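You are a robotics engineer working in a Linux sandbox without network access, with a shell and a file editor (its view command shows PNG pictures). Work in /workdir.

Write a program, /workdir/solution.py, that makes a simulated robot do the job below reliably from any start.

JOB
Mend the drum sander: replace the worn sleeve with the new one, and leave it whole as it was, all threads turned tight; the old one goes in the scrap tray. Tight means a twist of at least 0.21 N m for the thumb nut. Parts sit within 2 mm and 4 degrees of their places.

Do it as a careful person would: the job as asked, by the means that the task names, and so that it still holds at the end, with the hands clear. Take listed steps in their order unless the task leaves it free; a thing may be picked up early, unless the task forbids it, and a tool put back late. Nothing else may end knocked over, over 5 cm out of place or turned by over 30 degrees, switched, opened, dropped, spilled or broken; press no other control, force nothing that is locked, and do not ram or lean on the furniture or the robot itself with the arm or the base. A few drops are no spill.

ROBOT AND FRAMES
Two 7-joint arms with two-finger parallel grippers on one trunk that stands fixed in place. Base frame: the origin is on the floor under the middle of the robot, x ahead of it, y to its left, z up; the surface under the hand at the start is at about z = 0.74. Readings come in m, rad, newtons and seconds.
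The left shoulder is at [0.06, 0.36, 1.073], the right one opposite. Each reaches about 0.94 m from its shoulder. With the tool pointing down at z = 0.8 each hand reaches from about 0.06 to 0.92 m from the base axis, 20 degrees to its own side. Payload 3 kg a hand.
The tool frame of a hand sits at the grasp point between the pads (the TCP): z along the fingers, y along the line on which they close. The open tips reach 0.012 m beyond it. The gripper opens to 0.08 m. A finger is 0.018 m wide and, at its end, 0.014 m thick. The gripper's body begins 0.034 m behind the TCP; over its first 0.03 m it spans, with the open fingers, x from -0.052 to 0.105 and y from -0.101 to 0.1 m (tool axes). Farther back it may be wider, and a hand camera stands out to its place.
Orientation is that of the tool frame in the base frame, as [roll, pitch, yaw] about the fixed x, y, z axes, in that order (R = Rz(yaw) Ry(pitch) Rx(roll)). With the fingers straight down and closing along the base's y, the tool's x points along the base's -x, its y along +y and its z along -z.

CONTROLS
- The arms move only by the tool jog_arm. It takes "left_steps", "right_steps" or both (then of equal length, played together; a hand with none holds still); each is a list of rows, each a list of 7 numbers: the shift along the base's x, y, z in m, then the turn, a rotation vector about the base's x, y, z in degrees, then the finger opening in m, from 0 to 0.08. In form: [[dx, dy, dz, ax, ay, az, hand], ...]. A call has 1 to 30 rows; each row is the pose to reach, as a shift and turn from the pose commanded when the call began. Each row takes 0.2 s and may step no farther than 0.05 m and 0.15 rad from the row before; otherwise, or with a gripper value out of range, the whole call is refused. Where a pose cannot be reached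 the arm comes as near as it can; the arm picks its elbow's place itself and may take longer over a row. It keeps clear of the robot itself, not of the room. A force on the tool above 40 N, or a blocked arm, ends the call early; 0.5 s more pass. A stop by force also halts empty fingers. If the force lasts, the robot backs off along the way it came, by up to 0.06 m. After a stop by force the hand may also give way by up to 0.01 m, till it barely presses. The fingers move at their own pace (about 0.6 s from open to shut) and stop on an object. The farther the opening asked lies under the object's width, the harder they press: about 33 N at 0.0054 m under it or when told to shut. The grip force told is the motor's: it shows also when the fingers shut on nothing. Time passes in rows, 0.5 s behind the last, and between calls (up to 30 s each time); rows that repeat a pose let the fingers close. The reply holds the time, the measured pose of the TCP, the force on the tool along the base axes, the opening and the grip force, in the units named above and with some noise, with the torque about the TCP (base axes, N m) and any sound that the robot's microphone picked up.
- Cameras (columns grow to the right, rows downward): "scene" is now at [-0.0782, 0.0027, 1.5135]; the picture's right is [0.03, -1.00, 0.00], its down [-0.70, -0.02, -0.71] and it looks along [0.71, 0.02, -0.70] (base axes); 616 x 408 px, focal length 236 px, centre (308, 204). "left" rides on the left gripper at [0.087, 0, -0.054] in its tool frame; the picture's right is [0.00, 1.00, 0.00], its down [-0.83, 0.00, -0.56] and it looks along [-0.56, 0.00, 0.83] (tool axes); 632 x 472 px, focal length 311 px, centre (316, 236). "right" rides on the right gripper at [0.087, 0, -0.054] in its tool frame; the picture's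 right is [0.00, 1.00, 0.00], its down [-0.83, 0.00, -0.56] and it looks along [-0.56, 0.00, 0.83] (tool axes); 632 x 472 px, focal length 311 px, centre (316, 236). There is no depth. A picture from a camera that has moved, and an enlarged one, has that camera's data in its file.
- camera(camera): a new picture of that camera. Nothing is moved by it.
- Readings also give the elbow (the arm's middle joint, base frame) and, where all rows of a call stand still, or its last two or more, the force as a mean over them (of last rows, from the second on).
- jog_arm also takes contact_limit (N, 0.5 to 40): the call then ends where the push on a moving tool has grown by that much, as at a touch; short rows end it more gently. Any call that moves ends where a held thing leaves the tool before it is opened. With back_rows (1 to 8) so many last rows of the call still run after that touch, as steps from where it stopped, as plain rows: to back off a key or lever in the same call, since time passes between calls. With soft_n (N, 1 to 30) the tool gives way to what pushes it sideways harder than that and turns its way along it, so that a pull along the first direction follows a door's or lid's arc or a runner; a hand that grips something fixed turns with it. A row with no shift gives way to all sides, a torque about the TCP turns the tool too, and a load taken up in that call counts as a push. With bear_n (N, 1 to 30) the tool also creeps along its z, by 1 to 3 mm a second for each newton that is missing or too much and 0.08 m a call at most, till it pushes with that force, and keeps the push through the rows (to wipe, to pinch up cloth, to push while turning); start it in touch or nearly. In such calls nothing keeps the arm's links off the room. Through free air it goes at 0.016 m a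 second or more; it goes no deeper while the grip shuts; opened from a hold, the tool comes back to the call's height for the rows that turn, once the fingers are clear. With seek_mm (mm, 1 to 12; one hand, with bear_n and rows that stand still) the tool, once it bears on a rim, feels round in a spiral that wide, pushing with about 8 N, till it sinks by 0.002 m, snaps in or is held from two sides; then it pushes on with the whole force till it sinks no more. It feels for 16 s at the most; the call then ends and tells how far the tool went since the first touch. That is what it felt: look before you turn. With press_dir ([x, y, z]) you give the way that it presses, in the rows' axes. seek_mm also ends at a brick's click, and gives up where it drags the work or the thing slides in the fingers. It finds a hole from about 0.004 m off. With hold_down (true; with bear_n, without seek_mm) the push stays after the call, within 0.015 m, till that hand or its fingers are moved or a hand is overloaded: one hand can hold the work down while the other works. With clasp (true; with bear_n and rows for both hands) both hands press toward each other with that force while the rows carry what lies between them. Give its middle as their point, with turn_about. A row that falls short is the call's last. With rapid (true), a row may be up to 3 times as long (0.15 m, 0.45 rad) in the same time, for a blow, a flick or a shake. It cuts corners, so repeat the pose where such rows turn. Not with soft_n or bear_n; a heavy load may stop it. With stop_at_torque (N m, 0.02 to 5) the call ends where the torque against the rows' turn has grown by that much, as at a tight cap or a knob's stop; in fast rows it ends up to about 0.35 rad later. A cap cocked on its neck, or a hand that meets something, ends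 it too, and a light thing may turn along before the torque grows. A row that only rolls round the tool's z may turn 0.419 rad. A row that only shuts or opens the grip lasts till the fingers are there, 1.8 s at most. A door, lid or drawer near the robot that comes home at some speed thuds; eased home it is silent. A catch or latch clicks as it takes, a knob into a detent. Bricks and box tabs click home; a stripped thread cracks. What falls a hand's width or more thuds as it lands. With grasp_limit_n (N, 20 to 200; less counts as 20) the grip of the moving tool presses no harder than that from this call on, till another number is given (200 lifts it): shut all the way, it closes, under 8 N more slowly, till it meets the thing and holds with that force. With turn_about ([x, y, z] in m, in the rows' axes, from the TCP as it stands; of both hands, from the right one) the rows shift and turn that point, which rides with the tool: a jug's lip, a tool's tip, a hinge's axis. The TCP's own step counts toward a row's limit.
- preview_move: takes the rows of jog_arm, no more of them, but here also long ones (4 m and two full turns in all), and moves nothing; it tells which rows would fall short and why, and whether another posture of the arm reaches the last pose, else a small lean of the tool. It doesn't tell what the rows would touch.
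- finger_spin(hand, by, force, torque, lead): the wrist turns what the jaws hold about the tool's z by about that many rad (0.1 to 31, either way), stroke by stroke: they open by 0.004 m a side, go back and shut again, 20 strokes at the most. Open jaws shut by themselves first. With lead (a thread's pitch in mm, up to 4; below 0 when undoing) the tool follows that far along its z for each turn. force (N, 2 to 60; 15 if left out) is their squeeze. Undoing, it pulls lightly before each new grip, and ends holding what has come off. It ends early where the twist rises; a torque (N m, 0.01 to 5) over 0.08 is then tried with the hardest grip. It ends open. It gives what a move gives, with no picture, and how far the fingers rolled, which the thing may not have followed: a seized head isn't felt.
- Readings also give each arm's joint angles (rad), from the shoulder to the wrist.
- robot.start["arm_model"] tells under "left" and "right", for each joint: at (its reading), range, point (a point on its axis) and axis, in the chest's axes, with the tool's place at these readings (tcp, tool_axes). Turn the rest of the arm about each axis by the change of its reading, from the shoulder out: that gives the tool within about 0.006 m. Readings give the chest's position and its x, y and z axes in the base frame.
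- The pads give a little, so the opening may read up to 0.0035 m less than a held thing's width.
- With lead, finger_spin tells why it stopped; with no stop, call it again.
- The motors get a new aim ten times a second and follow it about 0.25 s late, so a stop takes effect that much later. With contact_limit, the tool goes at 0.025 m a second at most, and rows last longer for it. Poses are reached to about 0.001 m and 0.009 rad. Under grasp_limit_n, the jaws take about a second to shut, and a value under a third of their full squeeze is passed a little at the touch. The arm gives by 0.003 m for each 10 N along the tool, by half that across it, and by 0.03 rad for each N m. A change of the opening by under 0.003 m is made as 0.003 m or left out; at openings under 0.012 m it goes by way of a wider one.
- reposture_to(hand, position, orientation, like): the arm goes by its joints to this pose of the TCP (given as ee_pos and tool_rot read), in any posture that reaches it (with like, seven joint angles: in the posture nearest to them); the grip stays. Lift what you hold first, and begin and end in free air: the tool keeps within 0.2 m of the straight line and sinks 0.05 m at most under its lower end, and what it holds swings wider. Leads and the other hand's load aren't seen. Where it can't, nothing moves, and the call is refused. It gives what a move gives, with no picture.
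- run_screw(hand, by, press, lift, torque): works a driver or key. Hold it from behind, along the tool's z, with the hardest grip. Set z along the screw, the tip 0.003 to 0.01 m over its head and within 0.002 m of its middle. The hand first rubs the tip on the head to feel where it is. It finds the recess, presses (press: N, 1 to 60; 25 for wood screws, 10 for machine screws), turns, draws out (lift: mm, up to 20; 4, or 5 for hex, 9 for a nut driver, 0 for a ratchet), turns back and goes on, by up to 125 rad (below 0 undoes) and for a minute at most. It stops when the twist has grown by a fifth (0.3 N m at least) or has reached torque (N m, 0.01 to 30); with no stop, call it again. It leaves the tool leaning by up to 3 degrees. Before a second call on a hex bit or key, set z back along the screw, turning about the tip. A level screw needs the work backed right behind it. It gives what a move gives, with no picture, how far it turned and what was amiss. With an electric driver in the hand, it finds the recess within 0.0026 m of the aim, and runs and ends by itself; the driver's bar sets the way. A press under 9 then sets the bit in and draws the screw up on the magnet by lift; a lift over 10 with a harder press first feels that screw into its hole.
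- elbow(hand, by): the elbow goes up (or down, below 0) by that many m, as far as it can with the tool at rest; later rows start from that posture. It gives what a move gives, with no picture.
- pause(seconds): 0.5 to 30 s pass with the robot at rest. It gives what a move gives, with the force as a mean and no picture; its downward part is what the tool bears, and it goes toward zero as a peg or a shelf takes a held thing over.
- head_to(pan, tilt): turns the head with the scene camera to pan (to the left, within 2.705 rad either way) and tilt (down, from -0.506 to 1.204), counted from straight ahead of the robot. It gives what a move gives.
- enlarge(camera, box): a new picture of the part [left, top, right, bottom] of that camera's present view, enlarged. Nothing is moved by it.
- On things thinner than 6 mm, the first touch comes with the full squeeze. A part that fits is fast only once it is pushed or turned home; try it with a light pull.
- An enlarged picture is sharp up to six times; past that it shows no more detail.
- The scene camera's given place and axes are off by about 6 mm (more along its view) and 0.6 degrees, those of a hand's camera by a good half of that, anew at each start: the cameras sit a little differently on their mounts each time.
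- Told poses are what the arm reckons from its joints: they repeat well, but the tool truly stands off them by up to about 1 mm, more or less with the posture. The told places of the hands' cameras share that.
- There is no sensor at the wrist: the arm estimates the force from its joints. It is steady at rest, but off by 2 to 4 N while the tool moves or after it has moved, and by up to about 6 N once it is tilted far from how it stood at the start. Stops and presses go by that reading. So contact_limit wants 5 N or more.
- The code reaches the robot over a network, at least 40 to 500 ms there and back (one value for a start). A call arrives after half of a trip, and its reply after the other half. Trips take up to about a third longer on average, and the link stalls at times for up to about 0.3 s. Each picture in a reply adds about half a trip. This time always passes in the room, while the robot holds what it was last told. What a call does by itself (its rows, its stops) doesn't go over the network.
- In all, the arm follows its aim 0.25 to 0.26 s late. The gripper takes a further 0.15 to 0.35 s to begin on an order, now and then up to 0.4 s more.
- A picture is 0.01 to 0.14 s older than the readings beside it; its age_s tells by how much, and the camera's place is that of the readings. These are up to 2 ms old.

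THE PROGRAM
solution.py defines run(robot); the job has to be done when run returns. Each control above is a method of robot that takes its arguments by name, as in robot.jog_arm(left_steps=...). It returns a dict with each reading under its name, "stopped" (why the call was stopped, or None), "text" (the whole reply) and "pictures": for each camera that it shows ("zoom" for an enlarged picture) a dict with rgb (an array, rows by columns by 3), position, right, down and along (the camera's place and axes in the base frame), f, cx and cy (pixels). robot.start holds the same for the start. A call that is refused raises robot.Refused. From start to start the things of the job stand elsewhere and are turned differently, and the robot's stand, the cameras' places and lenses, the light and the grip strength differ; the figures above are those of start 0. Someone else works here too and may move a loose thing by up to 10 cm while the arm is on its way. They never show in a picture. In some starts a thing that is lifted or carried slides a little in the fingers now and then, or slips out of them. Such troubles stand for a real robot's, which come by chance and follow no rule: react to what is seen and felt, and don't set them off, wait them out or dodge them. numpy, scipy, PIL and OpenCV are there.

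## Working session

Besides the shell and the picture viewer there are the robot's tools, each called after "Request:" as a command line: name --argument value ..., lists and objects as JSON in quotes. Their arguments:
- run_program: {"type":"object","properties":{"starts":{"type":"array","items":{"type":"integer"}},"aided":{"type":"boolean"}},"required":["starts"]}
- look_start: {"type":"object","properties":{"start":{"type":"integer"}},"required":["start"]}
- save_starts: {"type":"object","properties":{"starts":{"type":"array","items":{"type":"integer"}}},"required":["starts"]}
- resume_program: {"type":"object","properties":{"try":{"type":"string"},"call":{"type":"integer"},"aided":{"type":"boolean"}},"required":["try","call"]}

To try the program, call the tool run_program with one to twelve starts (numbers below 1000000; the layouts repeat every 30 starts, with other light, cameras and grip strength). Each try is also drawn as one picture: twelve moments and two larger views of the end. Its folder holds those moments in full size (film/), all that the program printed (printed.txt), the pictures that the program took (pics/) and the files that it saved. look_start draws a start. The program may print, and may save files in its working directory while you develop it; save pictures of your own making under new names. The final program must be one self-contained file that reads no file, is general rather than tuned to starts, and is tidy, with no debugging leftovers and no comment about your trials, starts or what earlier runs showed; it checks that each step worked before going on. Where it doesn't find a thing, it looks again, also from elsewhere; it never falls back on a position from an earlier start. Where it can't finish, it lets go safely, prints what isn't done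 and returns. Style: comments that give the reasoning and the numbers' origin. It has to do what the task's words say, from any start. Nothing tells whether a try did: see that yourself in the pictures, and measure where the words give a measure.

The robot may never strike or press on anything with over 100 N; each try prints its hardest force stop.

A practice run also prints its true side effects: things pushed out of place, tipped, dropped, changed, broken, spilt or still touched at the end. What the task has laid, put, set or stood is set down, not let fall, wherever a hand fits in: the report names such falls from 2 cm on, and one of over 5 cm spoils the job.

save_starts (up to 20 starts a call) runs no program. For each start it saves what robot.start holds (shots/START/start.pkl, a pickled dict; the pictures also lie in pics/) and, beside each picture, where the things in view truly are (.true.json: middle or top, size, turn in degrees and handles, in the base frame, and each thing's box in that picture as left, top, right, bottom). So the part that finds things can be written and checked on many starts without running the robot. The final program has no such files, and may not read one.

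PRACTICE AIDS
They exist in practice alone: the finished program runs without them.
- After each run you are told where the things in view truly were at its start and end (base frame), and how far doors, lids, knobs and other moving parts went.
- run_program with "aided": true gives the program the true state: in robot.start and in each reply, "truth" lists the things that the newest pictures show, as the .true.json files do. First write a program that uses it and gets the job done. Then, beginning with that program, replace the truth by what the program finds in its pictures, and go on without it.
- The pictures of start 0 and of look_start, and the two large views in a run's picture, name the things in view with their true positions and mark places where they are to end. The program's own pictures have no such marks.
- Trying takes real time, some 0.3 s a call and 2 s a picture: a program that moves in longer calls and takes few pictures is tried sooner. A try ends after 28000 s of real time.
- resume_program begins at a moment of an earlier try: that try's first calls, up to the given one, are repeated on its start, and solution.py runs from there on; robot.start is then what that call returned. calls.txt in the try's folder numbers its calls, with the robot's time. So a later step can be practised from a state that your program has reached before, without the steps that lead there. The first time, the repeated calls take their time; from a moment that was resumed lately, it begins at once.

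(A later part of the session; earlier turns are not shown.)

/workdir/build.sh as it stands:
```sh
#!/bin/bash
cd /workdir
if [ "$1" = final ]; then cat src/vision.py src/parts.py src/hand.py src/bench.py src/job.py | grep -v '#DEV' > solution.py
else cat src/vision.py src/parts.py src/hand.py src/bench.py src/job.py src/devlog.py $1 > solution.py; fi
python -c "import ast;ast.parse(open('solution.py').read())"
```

```bash
cd /workdir && ./build.sh final && cp solution.py final_058.py && cp solution.py cand.py && grep -nE "DEV|dbg|truth|SPY|open\(" solution.py; awk 'length>120' solution.py | wc -l; python -m pyflakes solution.py 2>&1 | head; wc -l solution.py; diff final_051.py solution.py
```

```text
0
python3.13: No module named pyflakes
1560 solution.py
390,391c390,393
< # Boxes round the two leaflets that stand on easels behind the sander, left and right of it.
< LEAFLETS = [block(0.06, 0.33, 0.17, 0.62, -SEAT, 0.21), block(0.09, 0.30, -0.62, -0.175, -SEAT, 0.21)]
---
> # Boxes round the two leaflets that lean on easels behind the sander: the left one's lower and upper
> # part, and the right one's struts and board.
> LEAFLETS = [block(0.06, 0.33, 0.17, 0.62, -SEAT, 0.055), block(0.11, 0.33, 0.16, 0.62, -SEAT, 0.21),
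>             block(0.1, 0.3, -0.53, -0.255, -SEAT, 0.15), block(0.12, 0.3, -0.62, -0.175, -SEAT, 0.21)]
429a432
>     off_waist: tuple = ()   # Shifts of the grip, toward its lean and upward, that still hold it; for tight corners.
458c461,462
<            seat=0.075, mouth=STUD_TOP, waist=0.013, squeeze=35, coloured=is_dark, rests=(0, 180, 90, 45))
---
>            seat=0.075, mouth=STUD_TOP, waist=0.013, squeeze=35, coloured=is_dark, rests=(0, 180, 90, 45),
>            off_waist=((0, 0.006), (0, 0.01), (0.008, 0)))
460c464,465
<               seat=0.07, mouth=STUD_TOP, waist=0.0025, squeeze=35, coloured=is_plain, rests=(0,))
---
>               seat=0.07, mouth=STUD_TOP, waist=0.0025, squeeze=35, coloured=is_plain, rests=(0,),
>               off_waist=((0.005, 0), (-0.005, 0)))
517,518c522,525
<     """The gripper's body, camera and fingers in the tool frame, by the sizes the task gives."""
<     boxes = [((-0.052, 0.04), (-0.101, 0.101), (-0.11, -0.032)), ((0.04, 0.105), (-0.03, 0.03), (-0.11, -0.032))]
---
>     """The gripper in the tool frame, by the sizes the task gives and by enlarged pictures of it."""
>     boxes = [((-0.025, 0.025), (-0.102, 0.102), (-0.105, -0.034)),      # The body,
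>              ((-0.053, 0.106), (-0.018, 0.018), (-0.105, -0.044)),      # the camera and the block across from it,
>              ((-0.04, 0.04), (-0.102, 0.102), (-0.15, -0.105))]         # and the arm's last link with its plug.
845,846d851
<         # Off the nut's waist, upward or toward the lean, the hand gets at it close beside the sander's table.
<         offsets = [(0, 0), (0, 0.006), (0.008, 0)] if part is NUT else [(0, 0)]
848c853
<                                                              (0, np.pi), offsets):
---
>                                                              (0, np.pi), [(0, 0), *part.off_waist]):
864c869,870
<                     cost = angle_between(axis, -R[:, 2]) - 10 * room + 30 * (out + lift) + abs(yaw - WORK_YAW) / 2000
---
>                     cost = (angle_between(axis, -R[:, 2]) - 10 * room + 30 * np.hypot(out, lift)
>                             + abs(yaw - WORK_YAW) / 2000)
```

Request:
run_program --starts '[824,825,826,827,828,829,830,831,833,834,835,847]'

```text
start 824: the program ran to its end; ended at 906 s after 256 calls; force stops 0; side effects: none; picture: runs/058_start824/film.png
truly, at the start (base frame, m): new sleeve middle [0.568, -0.266, 0.775], turned -27.0 degrees; clamp washer middle [0.7, -0.055, 0.868], turned -90.0 degrees; thumb nut middle [0.7, -0.055, 0.881], turned -90.0 degrees; worn sleeve middle [0.7, -0.055, 0.831], turned -90.0 degrees; scrap tray top [0.67, 0.215, 0.744], turned -90.0 degrees; scrap tray middle [0.67, 0.215, 0.755], turned -90.0 degrees; drum sander middle [0.727, -0.055, 0.813], turned -90.0 degrees; sander leaflet middle [0.889, 0.326, 0.873], turned -79.0 degrees
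truly, at the end (base frame, m): new sleeve middle [0.7, -0.054, 0.831], turned -25.0 degrees; clamp washer middle [0.7, -0.055, 0.868], turned -96.0 degrees; thumb nut middle [0.7, -0.055, 0.881], turned 159.0 degrees; worn sleeve middle [0.671, 0.215, 0.779], turned -75.0 degrees; scrap tray top [0.67, 0.215, 0.744], turned -90.0 degrees; scrap tray middle [0.67, 0.215, 0.755], turned -90.0 degrees
truly, parts that move: white mailer tuck flap turns from 90 (shut) to 0 (open) degrees: -0 at the start, -0 to -0 on the way, -0 at the end; white mailer left lid wing turns from 90 (shut) to 0 (open) degrees: 0 at the start, 0 to 0 on the way, 0 at the end; white mailer lid turns from 90 (shut) to 0 (open) degrees: -0 at the start, -0 to -0 on the way, -0 at the end; white mailer right lid wing turns from 90 (shut) to 0 (open) degrees: 0 at the start, 0 to 0 on the way, 0 at the end; white mailer back wall turns from 90 (shut) to 0 (open) degrees: -0 at the start, -0 to -0 on the way, -0 at the end; white mailer left back ear turns from 90 (shut) to 0 (open) degrees: 0 at the start, 0 to 0 on the way, 0 at the end; white mailer right back ear turns from 90 (shut) to 0 (open) degrees: 0 at the start, 0 to 0 on the way, 0 at the end; white mailer left inner wall turns from 90 (shut) to 0 (open) degrees: 0 at the start, 0 to 0 on the way, 0 at the end
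Trouble: the thumb nut is no longer where it was
Done: the new sleeve is on, the thumb nut is tight, and the worn sleeve is in the scrap tray.

start 825: the program ran to its end; ended at 801 s after 239 calls; force stops 0; side effects: none; picture: runs/058_start825/film.png
truly, at the start (base frame, m): new sleeve middle [0.48, -0.157, 0.775], turned -105.0 degrees; clamp washer middle [0.65, -0.005, 0.868], turned -90.0 degrees; thumb nut middle [0.65, -0.005, 0.881], turned -90.0 degrees; worn sleeve middle [0.65, -0.005, 0.831], turned -90.0 degrees; scrap tray top [0.62, 0.265, 0.744], turned -90.0 degrees; scrap tray middle [0.62, 0.265, 0.755], turned -90.0 degrees; sander leaflet middle [0.843, 0.379, 0.873], turned -88.0 degrees; drum sander middle [0.677, -0.005, 0.813], turned -90.0 degrees
truly, at the end (base frame, m): new sleeve middle [0.649, -0.005, 0.831], turned -101.0 degrees; clamp washer middle [0.65, -0.004, 0.868], turned -84.0 degrees; thumb nut middle [0.65, -0.005, 0.881], turned -161.0 degrees; worn sleeve middle [0.621, 0.265, 0.779], turned -75.0 degrees; scrap tray top [0.62, 0.265, 0.744], turned -90.0 degrees; scrap tray middle [0.62, 0.265, 0.755], turned -90.0 degrees
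truly, parts that move: white mailer tuck flap turns from 90 (shut) to 0 (open) degrees: -0 at the start, -0 to -0 on the way, -0 at the end; white mailer lid turns from 90 (shut) to 0 (open) degrees: -0 at the start, -0 to -0 on the way, -0 at the end; white mailer left lid wing turns from 90 (shut) to 0 (open) degrees: 0 at the start, 0 to 0 on the way, 0 at the end; white mailer right lid wing turns from 90 (shut) to 0 (open) degrees: 0 at the start, 0 to 0 on the way, 0 at the end; white mailer back wall turns from 90 (shut) to 0 (open) degrees: -0 at the start, -0 to -0 on the way, -0 at the end; white mailer left back ear turns from 90 (shut) to 0 (open) degrees: 0 at the start, 0 to 0 on the way, 0 at the end; white mailer right back ear turns from 90 (shut) to 0 (open) degrees: 0 at the start, 0 to 0 on the way, 0 at the end; white mailer left inner wall turns from 90 (shut) to 0 (open) degrees: 0 at the start, 0 to 0 on the way, 0 at the end
Done: the new sleeve is on, the thumb nut is tight, and the worn sleeve is in the scrap tray.

start 826: the program ran to its end; ended at 977 s after 269 calls; force stops 0; side effects: none; picture: runs/058_start826/film.png
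truly, at the start (base frame, m): new sleeve middle [0.629, -0.305, 0.775], turned -34.0 degrees; clamp washer middle [0.7, -0.055, 0.868], turned -90.0 degrees; thumb nut middle [0.7, -0.055, 0.881], turned -90.0 degrees; worn sleeve middle [0.7, -0.055, 0.831], turned -90.0 degrees; scrap tray top [0.67, 0.215, 0.744], turned -90.0 degrees; scrap tray middle [0.67, 0.215, 0.755], turned -90.0 degrees; drum sander middle [0.727, -0.055, 0.813], turned -90.0 degrees
truly, at the end (base frame, m): new sleeve middle [0.698, -0.054, 0.831], turned -35.0 degrees; clamp washer middle [0.699, -0.055, 0.868], turned -179.0 degrees; thumb nut middle [0.699, -0.055, 0.881], turned -171.0 degrees; worn sleeve middle [0.671, 0.215, 0.779], turned -75.0 degrees; scrap tray top [0.67, 0.215, 0.744], turned -90.0 degrees; scrap tray middle [0.67, 0.215, 0.755], turned -90.0 degrees
truly, parts that move: white mailer tuck flap turns from 90 (shut) to 0 (open) degrees: -0 at the start, -0 to -0 on the way, -0 at the end; white mailer lid turns from 90 (shut) to 0 (open) degrees: -0 at the start, -0 to -0 on the way, -0 at the end; white mailer left lid wing turns from 90 (shut) to 0 (open) degrees: 0 at the start, 0 to 0 on the way, 0 at the end; white mailer right lid wing turns from 90 (shut) to 0 (open) degrees: 0 at the start, 0 to 0 on the way, 0 at the end; white mailer back wall turns from 90 (shut) to 0 (open) degrees: -0 at the start, -0 to -0 on the way, -0 at the end; white mailer left back ear turns from 90 (shut) to 0 (open) degrees: 0 at the start, 0 to 0 on the way, 0 at the end; white mailer right back ear turns from 90 (shut) to 0 (open) degrees: 0 at the start, 0 to 0 on the way, 0 at the end
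Trouble: the new sleeve is no longer where it was
Done: the new sleeve is on, the thumb nut is tight, and the worn sleeve is in the scrap tray.

start 827: the program ran to its end; ended at 870 s after 263 calls; force stops 0; side effects: none; picture: runs/058_start827/film.png
truly, at the start (base frame, m): new sleeve middle [0.622, -0.312, 0.775], turned 127.0 degrees; clamp washer middle [0.7, -0.055, 0.868], turned -90.0 degrees; thumb nut middle [0.7, -0.055, 0.881], turned -90.0 degrees; worn sleeve middle [0.7, -0.055, 0.831], turned -90.0 degrees; scrap tray top [0.67, 0.215, 0.744], turned -90.0 degrees; drum sander middle [0.727, -0.055, 0.813], turned -90.0 degrees; scrap tray middle [0.67, 0.215, 0.755], turned -90.0 degrees; mailer leaflet middle [0.883, -0.445, 0.873], turned 90.0 degrees
truly, at the end (base frame, m): new sleeve middle [0.7, -0.055, 0.831], turned 130.0 degrees; clamp washer middle [0.7, -0.054, 0.868], turned 180.0 degrees; thumb nut middle [0.7, -0.055, 0.881], turned -140.0 degrees; worn sleeve middle [0.671, 0.215, 0.779], turned -75.0 degrees; scrap tray top [0.67, 0.215, 0.744], turned -90.0 degrees; scrap tray middle [0.67, 0.215, 0.755], turned -90.0 degrees
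truly, parts that move: white mailer tuck flap turns from 90 (shut) to 0 (open) degrees: -0 at the start, -0 to -0 on the way, -0 at the end; white mailer lid turns from 90 (shut) to 0 (open) degrees: -0 at the start, -0 to -0 on the way, -0 at the end; white mailer left lid wing turns from 90 (shut) to 0 (open) degrees: 0 at the start, 0 to 0 on the way, 0 at the end; white mailer right lid wing turns from 90 (shut) to 0 (open) degrees: 0 at the start, 0 to 0 on the way, 0 at the end; white mailer back wall turns from 90 (shut) to 0 (open) degrees: -0 at the start, -0 to -0 on the way, -0 at the end; white mailer left back ear turns from 90 (shut) to 0 (open) degrees: 0 at the start, 0 to 0 on the way, 0 at the end; white mailer right back ear turns from 90 (shut) to 0 (open) degrees: 0 at the start, 0 to 0 on the way, 0 at the end; white mailer left inner wall turns from 90 (shut) to 0 (open) degrees: 0 at the start, 0 to 0 on the way, 0 at the end
Trouble: the thumb nut is no longer where it was
Done: the new sleeve is on, the thumb nut is tight, and the worn sleeve is in the scrap tray.

start 828: the program ran to its end; ended at 885 s after 287 calls; force stops 0; side effects: none; picture: runs/058_start828/film.png
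truly, at the start (base frame, m): new sleeve middle [0.527, -0.023, 0.775], turned 73.0 degrees; clamp washer middle [0.7, 0.045, 0.868], turned -90.0 degrees; thumb nut middle [0.7, 0.045, 0.881], turned -90.0 degrees; worn sleeve middle [0.7, 0.045, 0.831], turned -90.0 degrees; scrap tray top [0.67, 0.315, 0.744], turned -90.0 degrees; scrap tray middle [0.67, 0.315, 0.755], turned -90.0 degrees; drum sander middle [0.727, 0.045, 0.813], turned -90.0 degrees; mailer leaflet middle [0.883, -0.345, 0.873], turned 90.0 degrees
truly, at the end (base frame, m): new sleeve middle [0.7, 0.045, 0.831], turned -180.0 degrees; clamp washer middle [0.7, 0.045, 0.868], turned -3.0 degrees; thumb nut middle [0.7, 0.045, 0.881], turned -79.0 degrees; worn sleeve middle [0.671, 0.315, 0.779], turned -75.0 degrees; scrap tray top [0.67, 0.315, 0.744], turned -90.0 degrees; scrap tray middle [0.67, 0.315, 0.755], turned -90.0 degrees
truly, parts that move: white mailer tuck flap turns from 90 (shut) to 0 (open) degrees: -0 at the start, -0 to -0 on the way, -0 at the end; white mailer lid turns from 90 (shut) to 0 (open) degrees: -0 at the start, -0 to -0 on the way, -0 at the end; white mailer left lid wing turns from 90 (shut) to 0 (open) degrees: 0 at the start, 0 to 0 on the way, 0 at the end; white mailer right lid wing turns from 90 (shut) to 0 (open) degrees: 0 at the start, 0 to 0 on the way, 0 at the end; white mailer back wall turns from 90 (shut) to 0 (open) degrees: -0 at the start, -0 to -0 on the way, -0 at the end; white mailer left back ear turns from 90 (shut) to 0 (open) degrees: 0 at the start, 0 to 0 on the way, 0 at the end; white mailer right back ear turns from 90 (shut) to 0 (open) degrees: 0 at the start, 0 to 0 on the way, 0 at the end
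Trouble: stopped in row 21 (left hand): the held thing left the tool; the commanded pose is now the measured one
Done: the new sleeve is on, the thumb nut is tight, and the worn sleeve is in the scrap tray.

start 829: the program ran to its end; ended at 831 s after 252 calls; force stops 0; side effects: none; picture: runs/058_start829/film.png
truly, at the start (base frame, m): new sleeve middle [0.673, -0.246, 0.775], turned 110.0 degrees; clamp washer middle [0.65, -0.055, 0.868], turned -90.0 degrees; thumb nut middle [0.65, -0.055, 0.881], turned -90.0 degrees; worn sleeve middle [0.65, -0.055, 0.831], turned -90.0 degrees; scrap tray top [0.62, 0.215, 0.744], turned -90.0 degrees; scrap tray middle [0.62, 0.215, 0.755], turned -90.0 degrees; drum sander middle [0.677, -0.055, 0.813], turned -90.0 degrees; sander leaflet middle [0.822, 0.34, 0.873], turned -93.0 degrees
truly, at the end (base frame, m): new sleeve middle [0.65, -0.055, 0.831], turned 146.0 degrees; clamp washer middle [0.65, -0.054, 0.868], turned -87.0 degrees; thumb nut middle [0.649, -0.055, 0.881], turned 172.0 degrees; worn sleeve middle [0.621, 0.215, 0.779], turned -75.0 degrees; scrap tray top [0.62, 0.215, 0.744], turned -90.0 degrees; scrap tray middle [0.62, 0.215, 0.755], turned -90.0 degrees
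truly, parts that move: white mailer tuck flap turns from 90 (shut) to 0 (open) degrees: -0 at the start, -0 to -0 on the way, -0 at the end; white mailer lid turns from 90 (shut) to 0 (open) degrees: -0 at the start, -0 to -0 on the way, -0 at the end; white mailer left lid wing turns from 90 (shut) to 0 (open) degrees: 0 at the start, 0 to 0 on the way, 0 at the end; white mailer right lid wing turns from 90 (shut) to 0 (open) degrees: 0 at the start, 0 to 0 on the way, 0 at the end; white mailer back wall turns from 90 (shut) to 0 (open) degrees: -0 at the start, -0 to -0 on the way, -0 at the end; white mailer left back ear turns from 90 (shut) to 0 (open) degrees: 0 at the start, 0 to 0 on the way, 0 at the end; white mailer right back ear turns from 90 (shut) to 0 (open) degrees: 0 at the start, 0 to 0 on the way, 0 at the end; white mailer left inner wall turns from 90 (shut) to 0 (open) degrees: 0 at the start, 0 to 0 on the way, 0 at the end
Done: the new sleeve is on, the thumb nut is tight, and the worn sleeve is in the scrap tray.

start 830: the program ran to its end; ended at 814 s after 247 calls; force stops 0; side effects: none; picture: runs/058_start830/film.png
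truly, at the start (base frame, m): new sleeve middle [0.663, -0.188, 0.775], turned -46.0 degrees; clamp washer middle [0.65, -0.005, 0.868], turned -90.0 degrees; thumb nut middle [0.65, -0.005, 0.881], turned -90.0 degrees; worn sleeve middle [0.65, -0.005, 0.831], turned -90.0 degrees; scrap tray top [0.62, 0.265, 0.744], turned -90.0 degrees; scrap tray middle [0.62, 0.265, 0.755], turned -90.0 degrees; mailer leaflet middle [0.833, -0.395, 0.873], turned 90.0 degrees; drum sander middle [0.677, -0.005, 0.813], turned -90.0 degrees; sander leaflet middle [0.81, 0.39, 0.873], turned -93.0 degrees
truly, at the end (base frame, m): new sleeve middle [0.65, -0.005, 0.831], turned -7.0 degrees; clamp washer middle [0.649, -0.005, 0.868], turned -57.0 degrees; thumb nut middle [0.649, -0.005, 0.881], turned -146.0 degrees; worn sleeve middle [0.622, 0.265, 0.779], turned -69.0 degrees; scrap tray top [0.62, 0.265, 0.744], turned -90.0 degrees; scrap tray middle [0.62, 0.265, 0.755], turned -90.0 degrees; sander leaflet middle [0.81, 0.39, 0.873], turned -93.0 degrees
truly, parts that move: white mailer tuck flap turns from 90 (shut) to 0 (open) degrees: -0 at the start, -0 to -0 on the way, -0 at the end; white mailer lid turns from 90 (shut) to 0 (open) degrees: -0 at the start, -0 to -0 on the way, -0 at the end; white mailer left lid wing turns from 90 (shut) to 0 (open) degrees: 0 at the start, 0 to 0 on the way, 0 at the end; white mailer right lid wing turns from 90 (shut) to 0 (open) degrees: 0 at the start, 0 to 0 on the way, 0 at the end; white mailer back wall turns from 90 (shut) to 0 (open) degrees: -0 at the start, -0 to -0 on the way, -0 at the end; white mailer left back ear turns from 90 (shut) to 0 (open) degrees: 0 at the start, 0 to 0 on the way, 0 at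 the end; white mailer right back ear turns from 90 (shut) to 0 (open) degrees: 0 at the start, 0 to 0 on the way, 0 at the end; white mailer left inner wall turns from 90 (shut) to 0 (open) degrees: 0 at the start, 0 to 0 on the way, 0 at the end
Trouble: the clamp washer is no longer where it was
Done: the new sleeve is on, the thumb nut is tight, and the worn sleeve is in the scrap tray.

start 831: the program ran to its end; ended at 812 s after 242 calls; force stops 0; side effects: none; picture: runs/058_start831/film.png
truly, at the start (base frame, m): new sleeve middle [0.648, -0.146, 0.775], turned -92.0 degrees; clamp washer middle [0.7, 0.095, 0.868], turned -90.0 degrees; thumb nut middle [0.7, 0.095, 0.881], turned -90.0 degrees; worn sleeve middle [0.7, 0.095, 0.831], turned -90.0 degrees; scrap tray top [0.67, 0.365, 0.744], turned -90.0 degrees; scrap tray middle [0.67, 0.365, 0.755], turned -90.0 degrees
truly, at the end (base frame, m): new sleeve middle [0.7, 0.095, 0.831], turned -91.0 degrees; clamp washer middle [0.7, 0.095, 0.868], turned -84.0 degrees; thumb nut middle [0.7, 0.095, 0.881], turned -169.0 degrees; worn sleeve middle [0.658, 0.346, 0.779], turned -66.0 degrees; scrap tray top [0.67, 0.365, 0.744], turned -90.0 degrees; scrap tray middle [0.67, 0.365, 0.755], turned -90.0 degrees
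truly, parts that move: white mailer tuck flap turns from 90 (shut) to 0 (open) degrees: -0 at the start, -0 to -0 on the way, -0 at the end; white mailer lid turns from 90 (shut) to 0 (open) degrees: -0 at the start, -0 to -0 on the way, -0 at the end; white mailer left lid wing turns from 90 (shut) to 0 (open) degrees: 0 at the start, 0 to 0 on the way, 0 at the end; white mailer right lid wing turns from 90 (shut) to 0 (open) degrees: 0 at the start, 0 to 0 on the way, 0 at the end; white mailer back wall turns from 90 (shut) to 0 (open) degrees: -0 at the start, -0 to -0 on the way, -0 at the end; white mailer left back ear turns from 90 (shut) to 0 (open) degrees: 0 at the start, 0 to 0 on the way, 0 at the end; white mailer right back ear turns from 90 (shut) to 0 (open) degrees: 0 at the start, 0 to 0 on the way, 0 at the end
Trouble: stopped in row 5 (left hand): the held thing left the tool; the commanded pose is now the measured one
Done: the new sleeve is on, the thumb nut is tight, and the worn sleeve is in the scrap tray.

start 833: the program ran to its end; ended at 842 s after 264 calls; force stops 0; side effects: none; picture: runs/058_start833/film.png
truly, at the start (base frame, m): new sleeve middle [0.556, -0.216, 0.775], turned 176.0 degrees; clamp washer middle [0.65, -0.055, 0.868], turned -90.0 degrees; thumb nut middle [0.65, -0.055, 0.881], turned -90.0 degrees; worn sleeve middle [0.65, -0.055, 0.831], turned -90.0 degrees; scrap tray top [0.62, 0.215, 0.744], turned -90.0 degrees; sander leaflet middle [0.811, 0.328, 0.873], turned -85.0 degrees; scrap tray middle [0.62, 0.215, 0.755], turned -90.0 degrees; drum sander middle [0.677, -0.055, 0.813], turned -90.0 degrees; mailer leaflet middle [0.833, -0.445, 0.873], turned 90.0 degrees
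truly, at the end (base frame, m): new sleeve middle [0.65, -0.055, 0.831], turned 168.0 degrees; clamp washer middle [0.65, -0.054, 0.868], turned -16.0 degrees; thumb nut middle [0.65, -0.055, 0.881], turned -146.0 degrees; worn sleeve middle [0.634, 0.202, 0.766], turned -94.0 degrees; scrap tray top [0.62, 0.215, 0.744], turned -90.0 degrees; scrap tray middle [0.62, 0.215, 0.755], turned -90.0 degrees; sander leaflet middle [0.811, 0.328, 0.873], turned -85.0 degrees
truly, parts that move: white mailer tuck flap turns from 90 (shut) to 0 (open) degrees: -0 at the start, -0 to -0 on the way, -0 at the end; white mailer lid turns from 90 (shut) to 0 (open) degrees: -0 at the start, -0 to -0 on the way, -0 at the end; white mailer left lid wing turns from 90 (shut) to 0 (open) degrees: 0 at the start, 0 to 0 on the way, 0 at the end; white mailer right lid wing turns from 90 (shut) to 0 (open) degrees: 0 at the start, 0 to 0 on the way, 0 at the end; white mailer back wall turns from 90 (shut) to 0 (open) degrees: -0 at the start, -0 to -0 on the way, -0 at the end; white mailer left back ear turns from 90 (shut) to 0 (open) degrees: 0 at the start, 0 to 0 on the way, 0 at the end; white mailer right back ear turns from 90 (shut) to 0 (open) degrees: 0 at the start, 0 to 0 on the way, 0 at the end; white mailer left inner wall turns from 90 (shut) to 0 (open) degrees: 0 at the start, 0 to 0 on the way, 0 at the end
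Trouble: stopped in row 10 (left hand): the held thing left the tool; the commanded pose is now the measured one
Trouble: stopped in row 14 (right hand): the held thing left the tool; the commanded pose is now the measured one
Done: the new sleeve is on, the thumb nut is tight, and the worn sleeve is in the scrap tray.

start 834: the program ran to its end; ended at 814 s after 246 calls; force stops 0; side effects: none; picture: runs/058_start834/film.png
truly, at the start (base frame, m): new sleeve middle [0.517, -0.229, 0.775], turned 123.0 degrees; clamp washer middle [0.65, -0.005, 0.868], turned -90.0 degrees; thumb nut middle [0.65, -0.005, 0.881], turned -90.0 degrees; worn sleeve middle [0.65, -0.005, 0.831], turned -90.0 degrees; scrap tray top [0.62, 0.265, 0.744], turned -90.0 degrees; scrap tray middle [0.62, 0.265, 0.755], turned -90.0 degrees
truly, at the end (base frame, m): new sleeve middle [0.649, -0.005, 0.831], turned 118.0 degrees; clamp washer middle [0.65, -0.005, 0.868], turned -91.0 degrees; thumb nut middle [0.65, -0.005, 0.881], turned 50.0 degrees; worn sleeve middle [0.621, 0.264, 0.779], turned -75.0 degrees; scrap tray top [0.62, 0.265, 0.744], turned -90.0 degrees; scrap tray middle [0.62, 0.265, 0.755], turned -90.0 degrees
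truly, parts that move: white mailer tuck flap turns from 90 (shut) to 0 (open) degrees: -0 at the start, -0 to -0 on the way, -0 at the end; white mailer lid turns from 90 (shut) to 0 (open) degrees: -0 at the start, -0 to -0 on the way, -0 at the end; white mailer left lid wing turns from 90 (shut) to 0 (open) degrees: 0 at the start, 0 to 0 on the way, 0 at the end; white mailer right lid wing turns from 90 (shut) to 0 (open) degrees: 0 at the start, 0 to 0 on the way, 0 at the end; white mailer back wall turns from 90 (shut) to 0 (open) degrees: -0 at the start, -0 to -0 on the way, -0 at the end; white mailer left back ear turns from 90 (shut) to 0 (open) degrees: 0 at the start, 0 to 0 on the way, 0 at the end; white mailer right back ear turns from 90 (shut) to 0 (open) degrees: 0 at the start, 0 to 0 on the way, 0 at the end; white mailer left inner wall turns from 90 (shut) to 0 (open) degrees: 0 at the start, 0 to 0 on the way, 0 at the end
Trouble: the new sleeve is no longer where it was
Done: the new sleeve is on, the thumb nut is tight, and the worn sleeve is in the scrap tray.

start 835: the program ran to its end; ended at 876 s after 257 calls; force stops 0; side effects: none; picture: runs/058_start835/film.png
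truly, at the start (base frame, m): new sleeve middle [0.531, -0.193, 0.775], turned 16.0 degrees; clamp washer middle [0.7, -0.055, 0.868], turned -90.0 degrees; thumb nut middle [0.7, -0.055, 0.881], turned -90.0 degrees; worn sleeve middle [0.7, -0.055, 0.831], turned -90.0 degrees; scrap tray top [0.67, 0.215, 0.744], turned -90.0 degrees; scrap tray middle [0.67, 0.215, 0.755], turned -90.0 degrees; mailer leaflet middle [0.883, -0.445, 0.873], turned 90.0 degrees
truly, at the end (base frame, m): new sleeve middle [0.699, -0.055, 0.831], turned 16.0 degrees; clamp washer middle [0.699, -0.055, 0.868], turned -84.0 degrees; thumb nut middle [0.699, -0.055, 0.881], turned -155.0 degrees; worn sleeve middle [0.671, 0.214, 0.779], turned -75.0 degrees; scrap tray top [0.67, 0.215, 0.744], turned -90.0 degrees; scrap tray middle [0.67, 0.215, 0.755], turned -90.0 degrees
truly, parts that move: white mailer tuck flap turns from 90 (shut) to 0 (open) degrees: -0 at the start, -0 to -0 on the way, -0 at the end; white mailer lid turns from 90 (shut) to 0 (open) degrees: -0 at the start, -0 to -0 on the way, -0 at the end; white mailer left lid wing turns from 90 (shut) to 0 (open) degrees: 0 at the start, 0 to 0 on the way, 0 at the end; white mailer right lid wing turns from 90 (shut) to 0 (open) degrees: 0 at the start, 0 to 0 on the way, 0 at the end; white mailer back wall turns from 90 (shut) to 0 (open) degrees: -0 at the start, -0 to -0 on the way, -0 at the end; white mailer left back ear turns from 90 (shut) to 0 (open) degrees: 0 at the start, 0 to 0 on the way, 0 at the end; white mailer right back ear turns from 90 (shut) to 0 (open) degrees: 0 at the start, 0 to 0 on the way, 0 at the end; white mailer left inner wall turns from 90 (shut) to 0 (open) degrees: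 0 at the start, 0 to 0 on the way, 0 at the end
Trouble: the new sleeve is no longer where it was
Done: the new sleeve is on, the thumb nut is tight, and the worn sleeve is in the scrap tray.

start 847: the program ran to its end; ended at 849 s after 259 calls; force stops 0; side effects: none; picture: runs/058_start847/film.png
truly, at the start (base frame, m): new sleeve middle [0.574, -0.368, 0.775], turned 0.0 degrees; clamp washer middle [0.7, -0.105, 0.868], turned -90.0 degrees; thumb nut middle [0.7, -0.105, 0.881], turned -90.0 degrees; worn sleeve middle [0.7, -0.105, 0.831], turned -90.0 degrees; scrap tray top [0.67, 0.165, 0.744], turned -90.0 degrees; scrap tray middle [0.67, 0.165, 0.755], turned -90.0 degrees; sander leaflet middle [0.86, 0.274, 0.873], turned -86.0 degrees; drum sander middle [0.727, -0.105, 0.813], turned -90.0 degrees
truly, at the end (base frame, m): new sleeve middle [0.699, -0.105, 0.831], turned -3.0 degrees; clamp washer middle [0.7, -0.105, 0.868], turned -69.0 degrees; thumb nut middle [0.699, -0.105, 0.881], turned -153.0 degrees; worn sleeve middle [0.677, 0.164, 0.779], turned 30.0 degrees; scrap tray top [0.67, 0.165, 0.744], turned -90.0 degrees
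truly, parts that move: white mailer tuck flap turns from 90 (shut) to 0 (open) degrees: -0 at the start, -0 to -0 on the way, -0 at the end; white mailer lid turns from 90 (shut) to 0 (open) degrees: -0 at the start, -0 to -0 on the way, -0 at the end; white mailer left lid wing turns from 90 (shut) to 0 (open) degrees: 0 at the start, 0 to 0 on the way, 0 at the end; white mailer right lid wing turns from 90 (shut) to 0 (open) degrees: 0 at the start, 0 to 0 on the way, 0 at the end; white mailer back wall turns from 90 (shut) to 0 (open) degrees: -0 at the start, -0 to -0 on the way, -0 at the end; white mailer left back ear turns from 90 (shut) to 0 (open) degrees: 0 at the start, 0 to 0 on the way, 0 at the end; white mailer right back ear turns from 90 (shut) to 0 (open) degrees: 0 at the start, 0 to 0 on the way, 0 at the end; white mailer left inner wall turns from 90 (shut) to 0 (open) degrees: 0 at the start, 0 to 0 on the way, 0 at the end
Done: the new sleeve is on, the thumb nut is tight, and the worn sleeve is in the scrap tray.
```

```bash
cd /workdir && cmp solution.py final_058.py && echo same && wc -l solution.py && ls runs | tail -14 && for s in 828 831 833; do echo "== $s"; ls runs/058_start$s; cat runs/058_start$s/printed.txt; done
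```

```text
same
1560 solution.py
056_start733
057_start729
058_start824
058_start825
058_start826
058_start827
058_start828
058_start829
058_start830
058_start831
058_start833
058_start834
058_start835
058_start847
== 828
calls.txt
film
film.png
pics
printed.txt
solution.py
Trouble: stopped in row 21 (left hand): the held thing left the tool; the commanded pose is now the measured one
Done: the new sleeve is on, the thumb nut is tight, and the worn sleeve is in the scrap tray.
== 831
calls.txt
film
film.png
pics
printed.txt
solution.py
Trouble: stopped in row 5 (left hand): the held thing left the tool; the commanded pose is now the measured one
Done: the new sleeve is on, the thumb nut is tight, and the worn sleeve is in the scrap tray.
== 833
calls.txt
film
film.png
pics
printed.txt
solution.py
Trouble: stopped in row 10 (left hand): the held thing left the tool; the commanded pose is now the measured one
Trouble: stopped in row 14 (right hand): the held thing left the tool; the commanded pose is now the measured one
Done: the new sleeve is on, the thumb nut is tight, and the worn sleeve is in the scrap tray.
```

```bash
cd /workdir && cat mont.py; for s in 831 833; do echo "== $s"; wc -l runs/058_start$s/calls.txt; ls runs/058_start$s/pics | grep png | wc -l; done; head -c 1500 runs/058_start831/calls.txt
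```

```text
import sys,glob
from PIL import Image,ImageDraw
d,a,b,out=sys.argv[1],int(sys.argv[2]),int(sys.argv[3]),sys.argv[4]
f=[x for x in sorted(glob.glob(d+'/pics/*.png')) if a<=int(x.split('/')[-1][:3])<=b]
W=Image.new('RGB',(1600,300*((len(f)+3)//4)))
for i,k in enumerate(f):
    im=Image.open(k).convert('RGB'); im.thumbnail((400,300)); ImageDraw.Draw(im).text((4,4),k.split('/')[-1],fill='yellow'); W.paste(im,((i%4)*400,(i//4)*300))
W.save(out)
== 831
242 runs/058_start831/calls.txt
62
== 833
264 runs/058_start833/calls.txt
65
1 0.1 s camera
2 0.3 s camera
3 2.4 s jog_arm
4 5.7 s jog_arm
5 7.0 s head_to
6 7.2 s camera
7 7.4 s enlarge
8 15.0 s jog_arm
9 15.2 s camera
10 18.4 s jog_arm
11 18.6 s enlarge
12 25.8 s jog_arm
13 29.3 s jog_arm
14 29.4 s enlarge
15 33.6 s jog_arm
16 33.8 s enlarge
17 38.2 s jog_arm
18 38.4 s enlarge
19 40.8 s jog_arm
20 47.1 s jog_arm
21 48.2 s jog_arm
22 50.3 s jog_arm
23 52.0 s jog_arm
24 57.7 s jog_arm
25 61.7 s jog_arm
26 61.9 s camera
27 65.1 s jog_arm
28 65.2 s enlarge
29 72.4 s jog_arm
30 75.9 s jog_arm
31 76.0 s enlarge
32 80.3 s jog_arm
33 80.5 s enlarge
34 84.8 s jog_arm
35 85.0 s enlarge
36 87.1 s jog_arm
37 92.8 s jog_arm
38 93.9 s jog_arm
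39 95.8 s jog_arm
40 96.1 s enlarge
41 99.1 s jog_arm
42 99.2 s enlarge
43 101.1 s jog_arm
44 102.1 s jog_arm
45 103.2 s jog_arm
46 104.3 s jog_arm
47 170.4 s finger_spin
48 171.7 s jog_arm
49 172.7 s jog_arm
50 172.9 s enlarge
51 174.8 s jog_arm
52 240.7 s finger_spin
53 241.9 s jog_arm
54 243.0 s jog_arm
55 243.1 s enlarge
56 245.0 s jog_arm
57 311.0 s finger_spin
58 312.3 s jog_arm
59 313.3 s jog_arm
60 313.5 s enlarge
61 315.2 s jog_arm
62 324.0 s finger_spin
63 325.3 s jog_arm
64 331.2 s jog_arm
65 331.4 s enlarge
66 331.7 s enlarge
67 334.1 s preview_move
68 340.9 s jog_arm
69 341.7 s jog_arm
70 341.8 s enlarge
71 345.7 s jog_arm
72 347.1 s jog_arm
73 349.0 s jog_arm
74 351.4 s jog_arm
75 353.8 s jog_arm
76 354.0 s enlarge
77 357.8 s jog_arm
78 359.6 s jog_arm
79 359.8 s enlarge
80 361.0 s jog_arm
81 363.7 s jog_arm
82 
```

```bash
cd /workdir && for s in 828 831 833; do echo "== $s"; ls runs/058_start$s/pics | grep png | tr '\n' ' '; echo; done; grep -n "^def " solution.py | sed -n 1,200p | tr '\n' ';' | cut -c1-5000
```

```text
== 828
000_left.png 000_right.png 000_scene.png 001_left.png 002_right.png 007_scene.png 008_zoom.png 011_right.png 013_zoom.png 017_zoom.png 020_zoom.png 022_zoom.png 033_left.png 036_zoom.png 040_zoom.png 043_zoom.png 045_zoom.png 052_zoom.png 055_zoom.png 064_zoom.png 070_zoom.png 076_zoom.png 084_zoom.png 085_zoom.png 088_zoom.png 095_zoom.png 098_zoom.png 108_zoom.png 109_zoom.png 113_zoom.png 120_zoom.png 121_zoom.png 124_zoom.png 132_zoom.png 137_left.png 141_zoom.png 149_zoom.png 150_left.png 154_zoom.png 159_zoom.png 167_zoom.png 174_zoom.png 179_zoom.png 188_zoom.png 192_zoom.png 198_zoom.png 203_zoom.png 211_zoom.png 214_zoom.png 215_zoom.png 224_zoom.png 227_zoom.png 231_zoom.png 239_zoom.png 243_zoom.png 244_zoom.png 254_zoom.png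 258_zoom.png 263_zoom.png 271_zoom.png 274_zoom.png 275_zoom.png 286_zoom.png 295_zoom.png 304_zoom.png 309_zoom.png 318_zoom.png 
== 831
000_left.png 000_right.png 000_scene.png 001_left.png 002_right.png 007_scene.png 008_zoom.png 011_right.png 013_zoom.png 017_zoom.png 020_zoom.png 022_zoom.png 033_left.png 036_zoom.png 040_zoom.png 043_zoom.png 045_zoom.png 052_zoom.png 055_zoom.png 064_zoom.png 070_zoom.png 076_zoom.png 082_zoom.png 083_zoom.png 087_zoom.png 094_zoom.png 097_zoom.png 107_zoom.png 108_zoom.png 112_zoom.png 119_zoom.png 120_zoom.png 123_zoom.png 131_zoom.png 136_left.png 139_zoom.png 144_zoom.png 149_zoom.png 153_left.png 157_zoom.png 161_zoom.png 164_zoom.png 172_zoom.png 175_zoom.png 176_zoom.png 185_zoom.png 188_zoom.png 192_zoom.png 200_zoom.png 203_zoom.png 204_zoom.png 212_zoom.png 215_zoom.png 220_zoom.png 228_zoom.png 231_zoom.png 232_zoom.png 240_zoom.png 247_zoom.png 257_zoom.png 265_zoom.png 271_zoom.png 
== 833
000_left.png 000_right.png 000_scene.png 001_left.png 002_right.png 007_scene.png 008_zoom.png 011_left.png 013_zoom.png 017_zoom.png 020_zoom.png 022_zoom.png 033_right.png 036_zoom.png 040_zoom.png 043_zoom.png 045_zoom.png 052_zoom.png 055_zoom.png 061_zoom.png 068_zoom.png 074_zoom.png 081_zoom.png 082_zoom.png 087_zoom.png 096_zoom.png 101_zoom.png 111_zoom.png 112_zoom.png 116_zoom.png 123_zoom.png 124_zoom.png 128_zoom.png 138_zoom.png 143_left.png 153_zoom.png 159_zoom.png 162_left.png 164_zoom.png 165_zoom.png 170_zoom.png 175_zoom.png 178_zoom.png 186_zoom.png 189_zoom.png 190_zoom.png 199_zoom.png 203_zoom.png 207_zoom.png 213_zoom.png 217_zoom.png 218_zoom.png 225_zoom.png 230_zoom.png 237_zoom.png 245_zoom.png 248_zoom.png 249_zoom.png 258_zoom.png 259_zoom.png 267_zoom.png 274_zoom.png 281_zoom.png 289_zoom.png 296_zoom.png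 
31:def turn(rotvec):;35:def tipped(tilt, heading):;39:def rotvec_of(matrix):;43:def unit(v):;47:def wrapped(angle, period=2 * np.pi):;51:def bend(source, target):;57:def angle_between(a, b):;123:def ring(radius, sides):;129:def circle(radius):;133:def cylinder(radius, z0, z1, at=(0, 0), **more):;137:def block(x0, x1, y0, y1, z0, z1, **more):;141:def hull(shape, pose, margin=0.0):;147:def hidden(points, eye, things):;156:def grid(half_sizes, step):;218:def sample(image, pixels):;222:def outline(shape, pose, view, spacing=0.003):;235:def unscreened(view, points):;239:def normals_at(view, points, directions):;243:def nearest_edges(view, pixels, normals, reach):;258:def weakest_share(on_edge, normals):;263:def fit(shape, pose, views, slack, axes=np.eye(3), mount_slack=None, reach=0.002, play=0.0, all_round=False):;308:def sweep(shape, pose, view, shifts, step, all_round=False):;319:def peaks(scores, places, apart, count):;328:def locate(shape, guesses, view, spread, slack, axes=np.eye(3), step=0.0015, count=4, **how):;363:def sleeve_shape(squash=0.0):;368:def washer_shape(z=0.0):;372:def nut_shape(z=0.0):;377:def spun(pose):;402:def is_red(rgb):;406:def is_blue(rgb):;410:def is_plain(rgb):;414:def is_dark(rgb):;495:def down(yaw):;499:def lean_and_yaw(R):;504:def finger_screens(gap):;510:def on_boxes(boxes, spacing):;521:def gripper_points(gap):;739:def squared(held):;1546:def run(robot):;
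```

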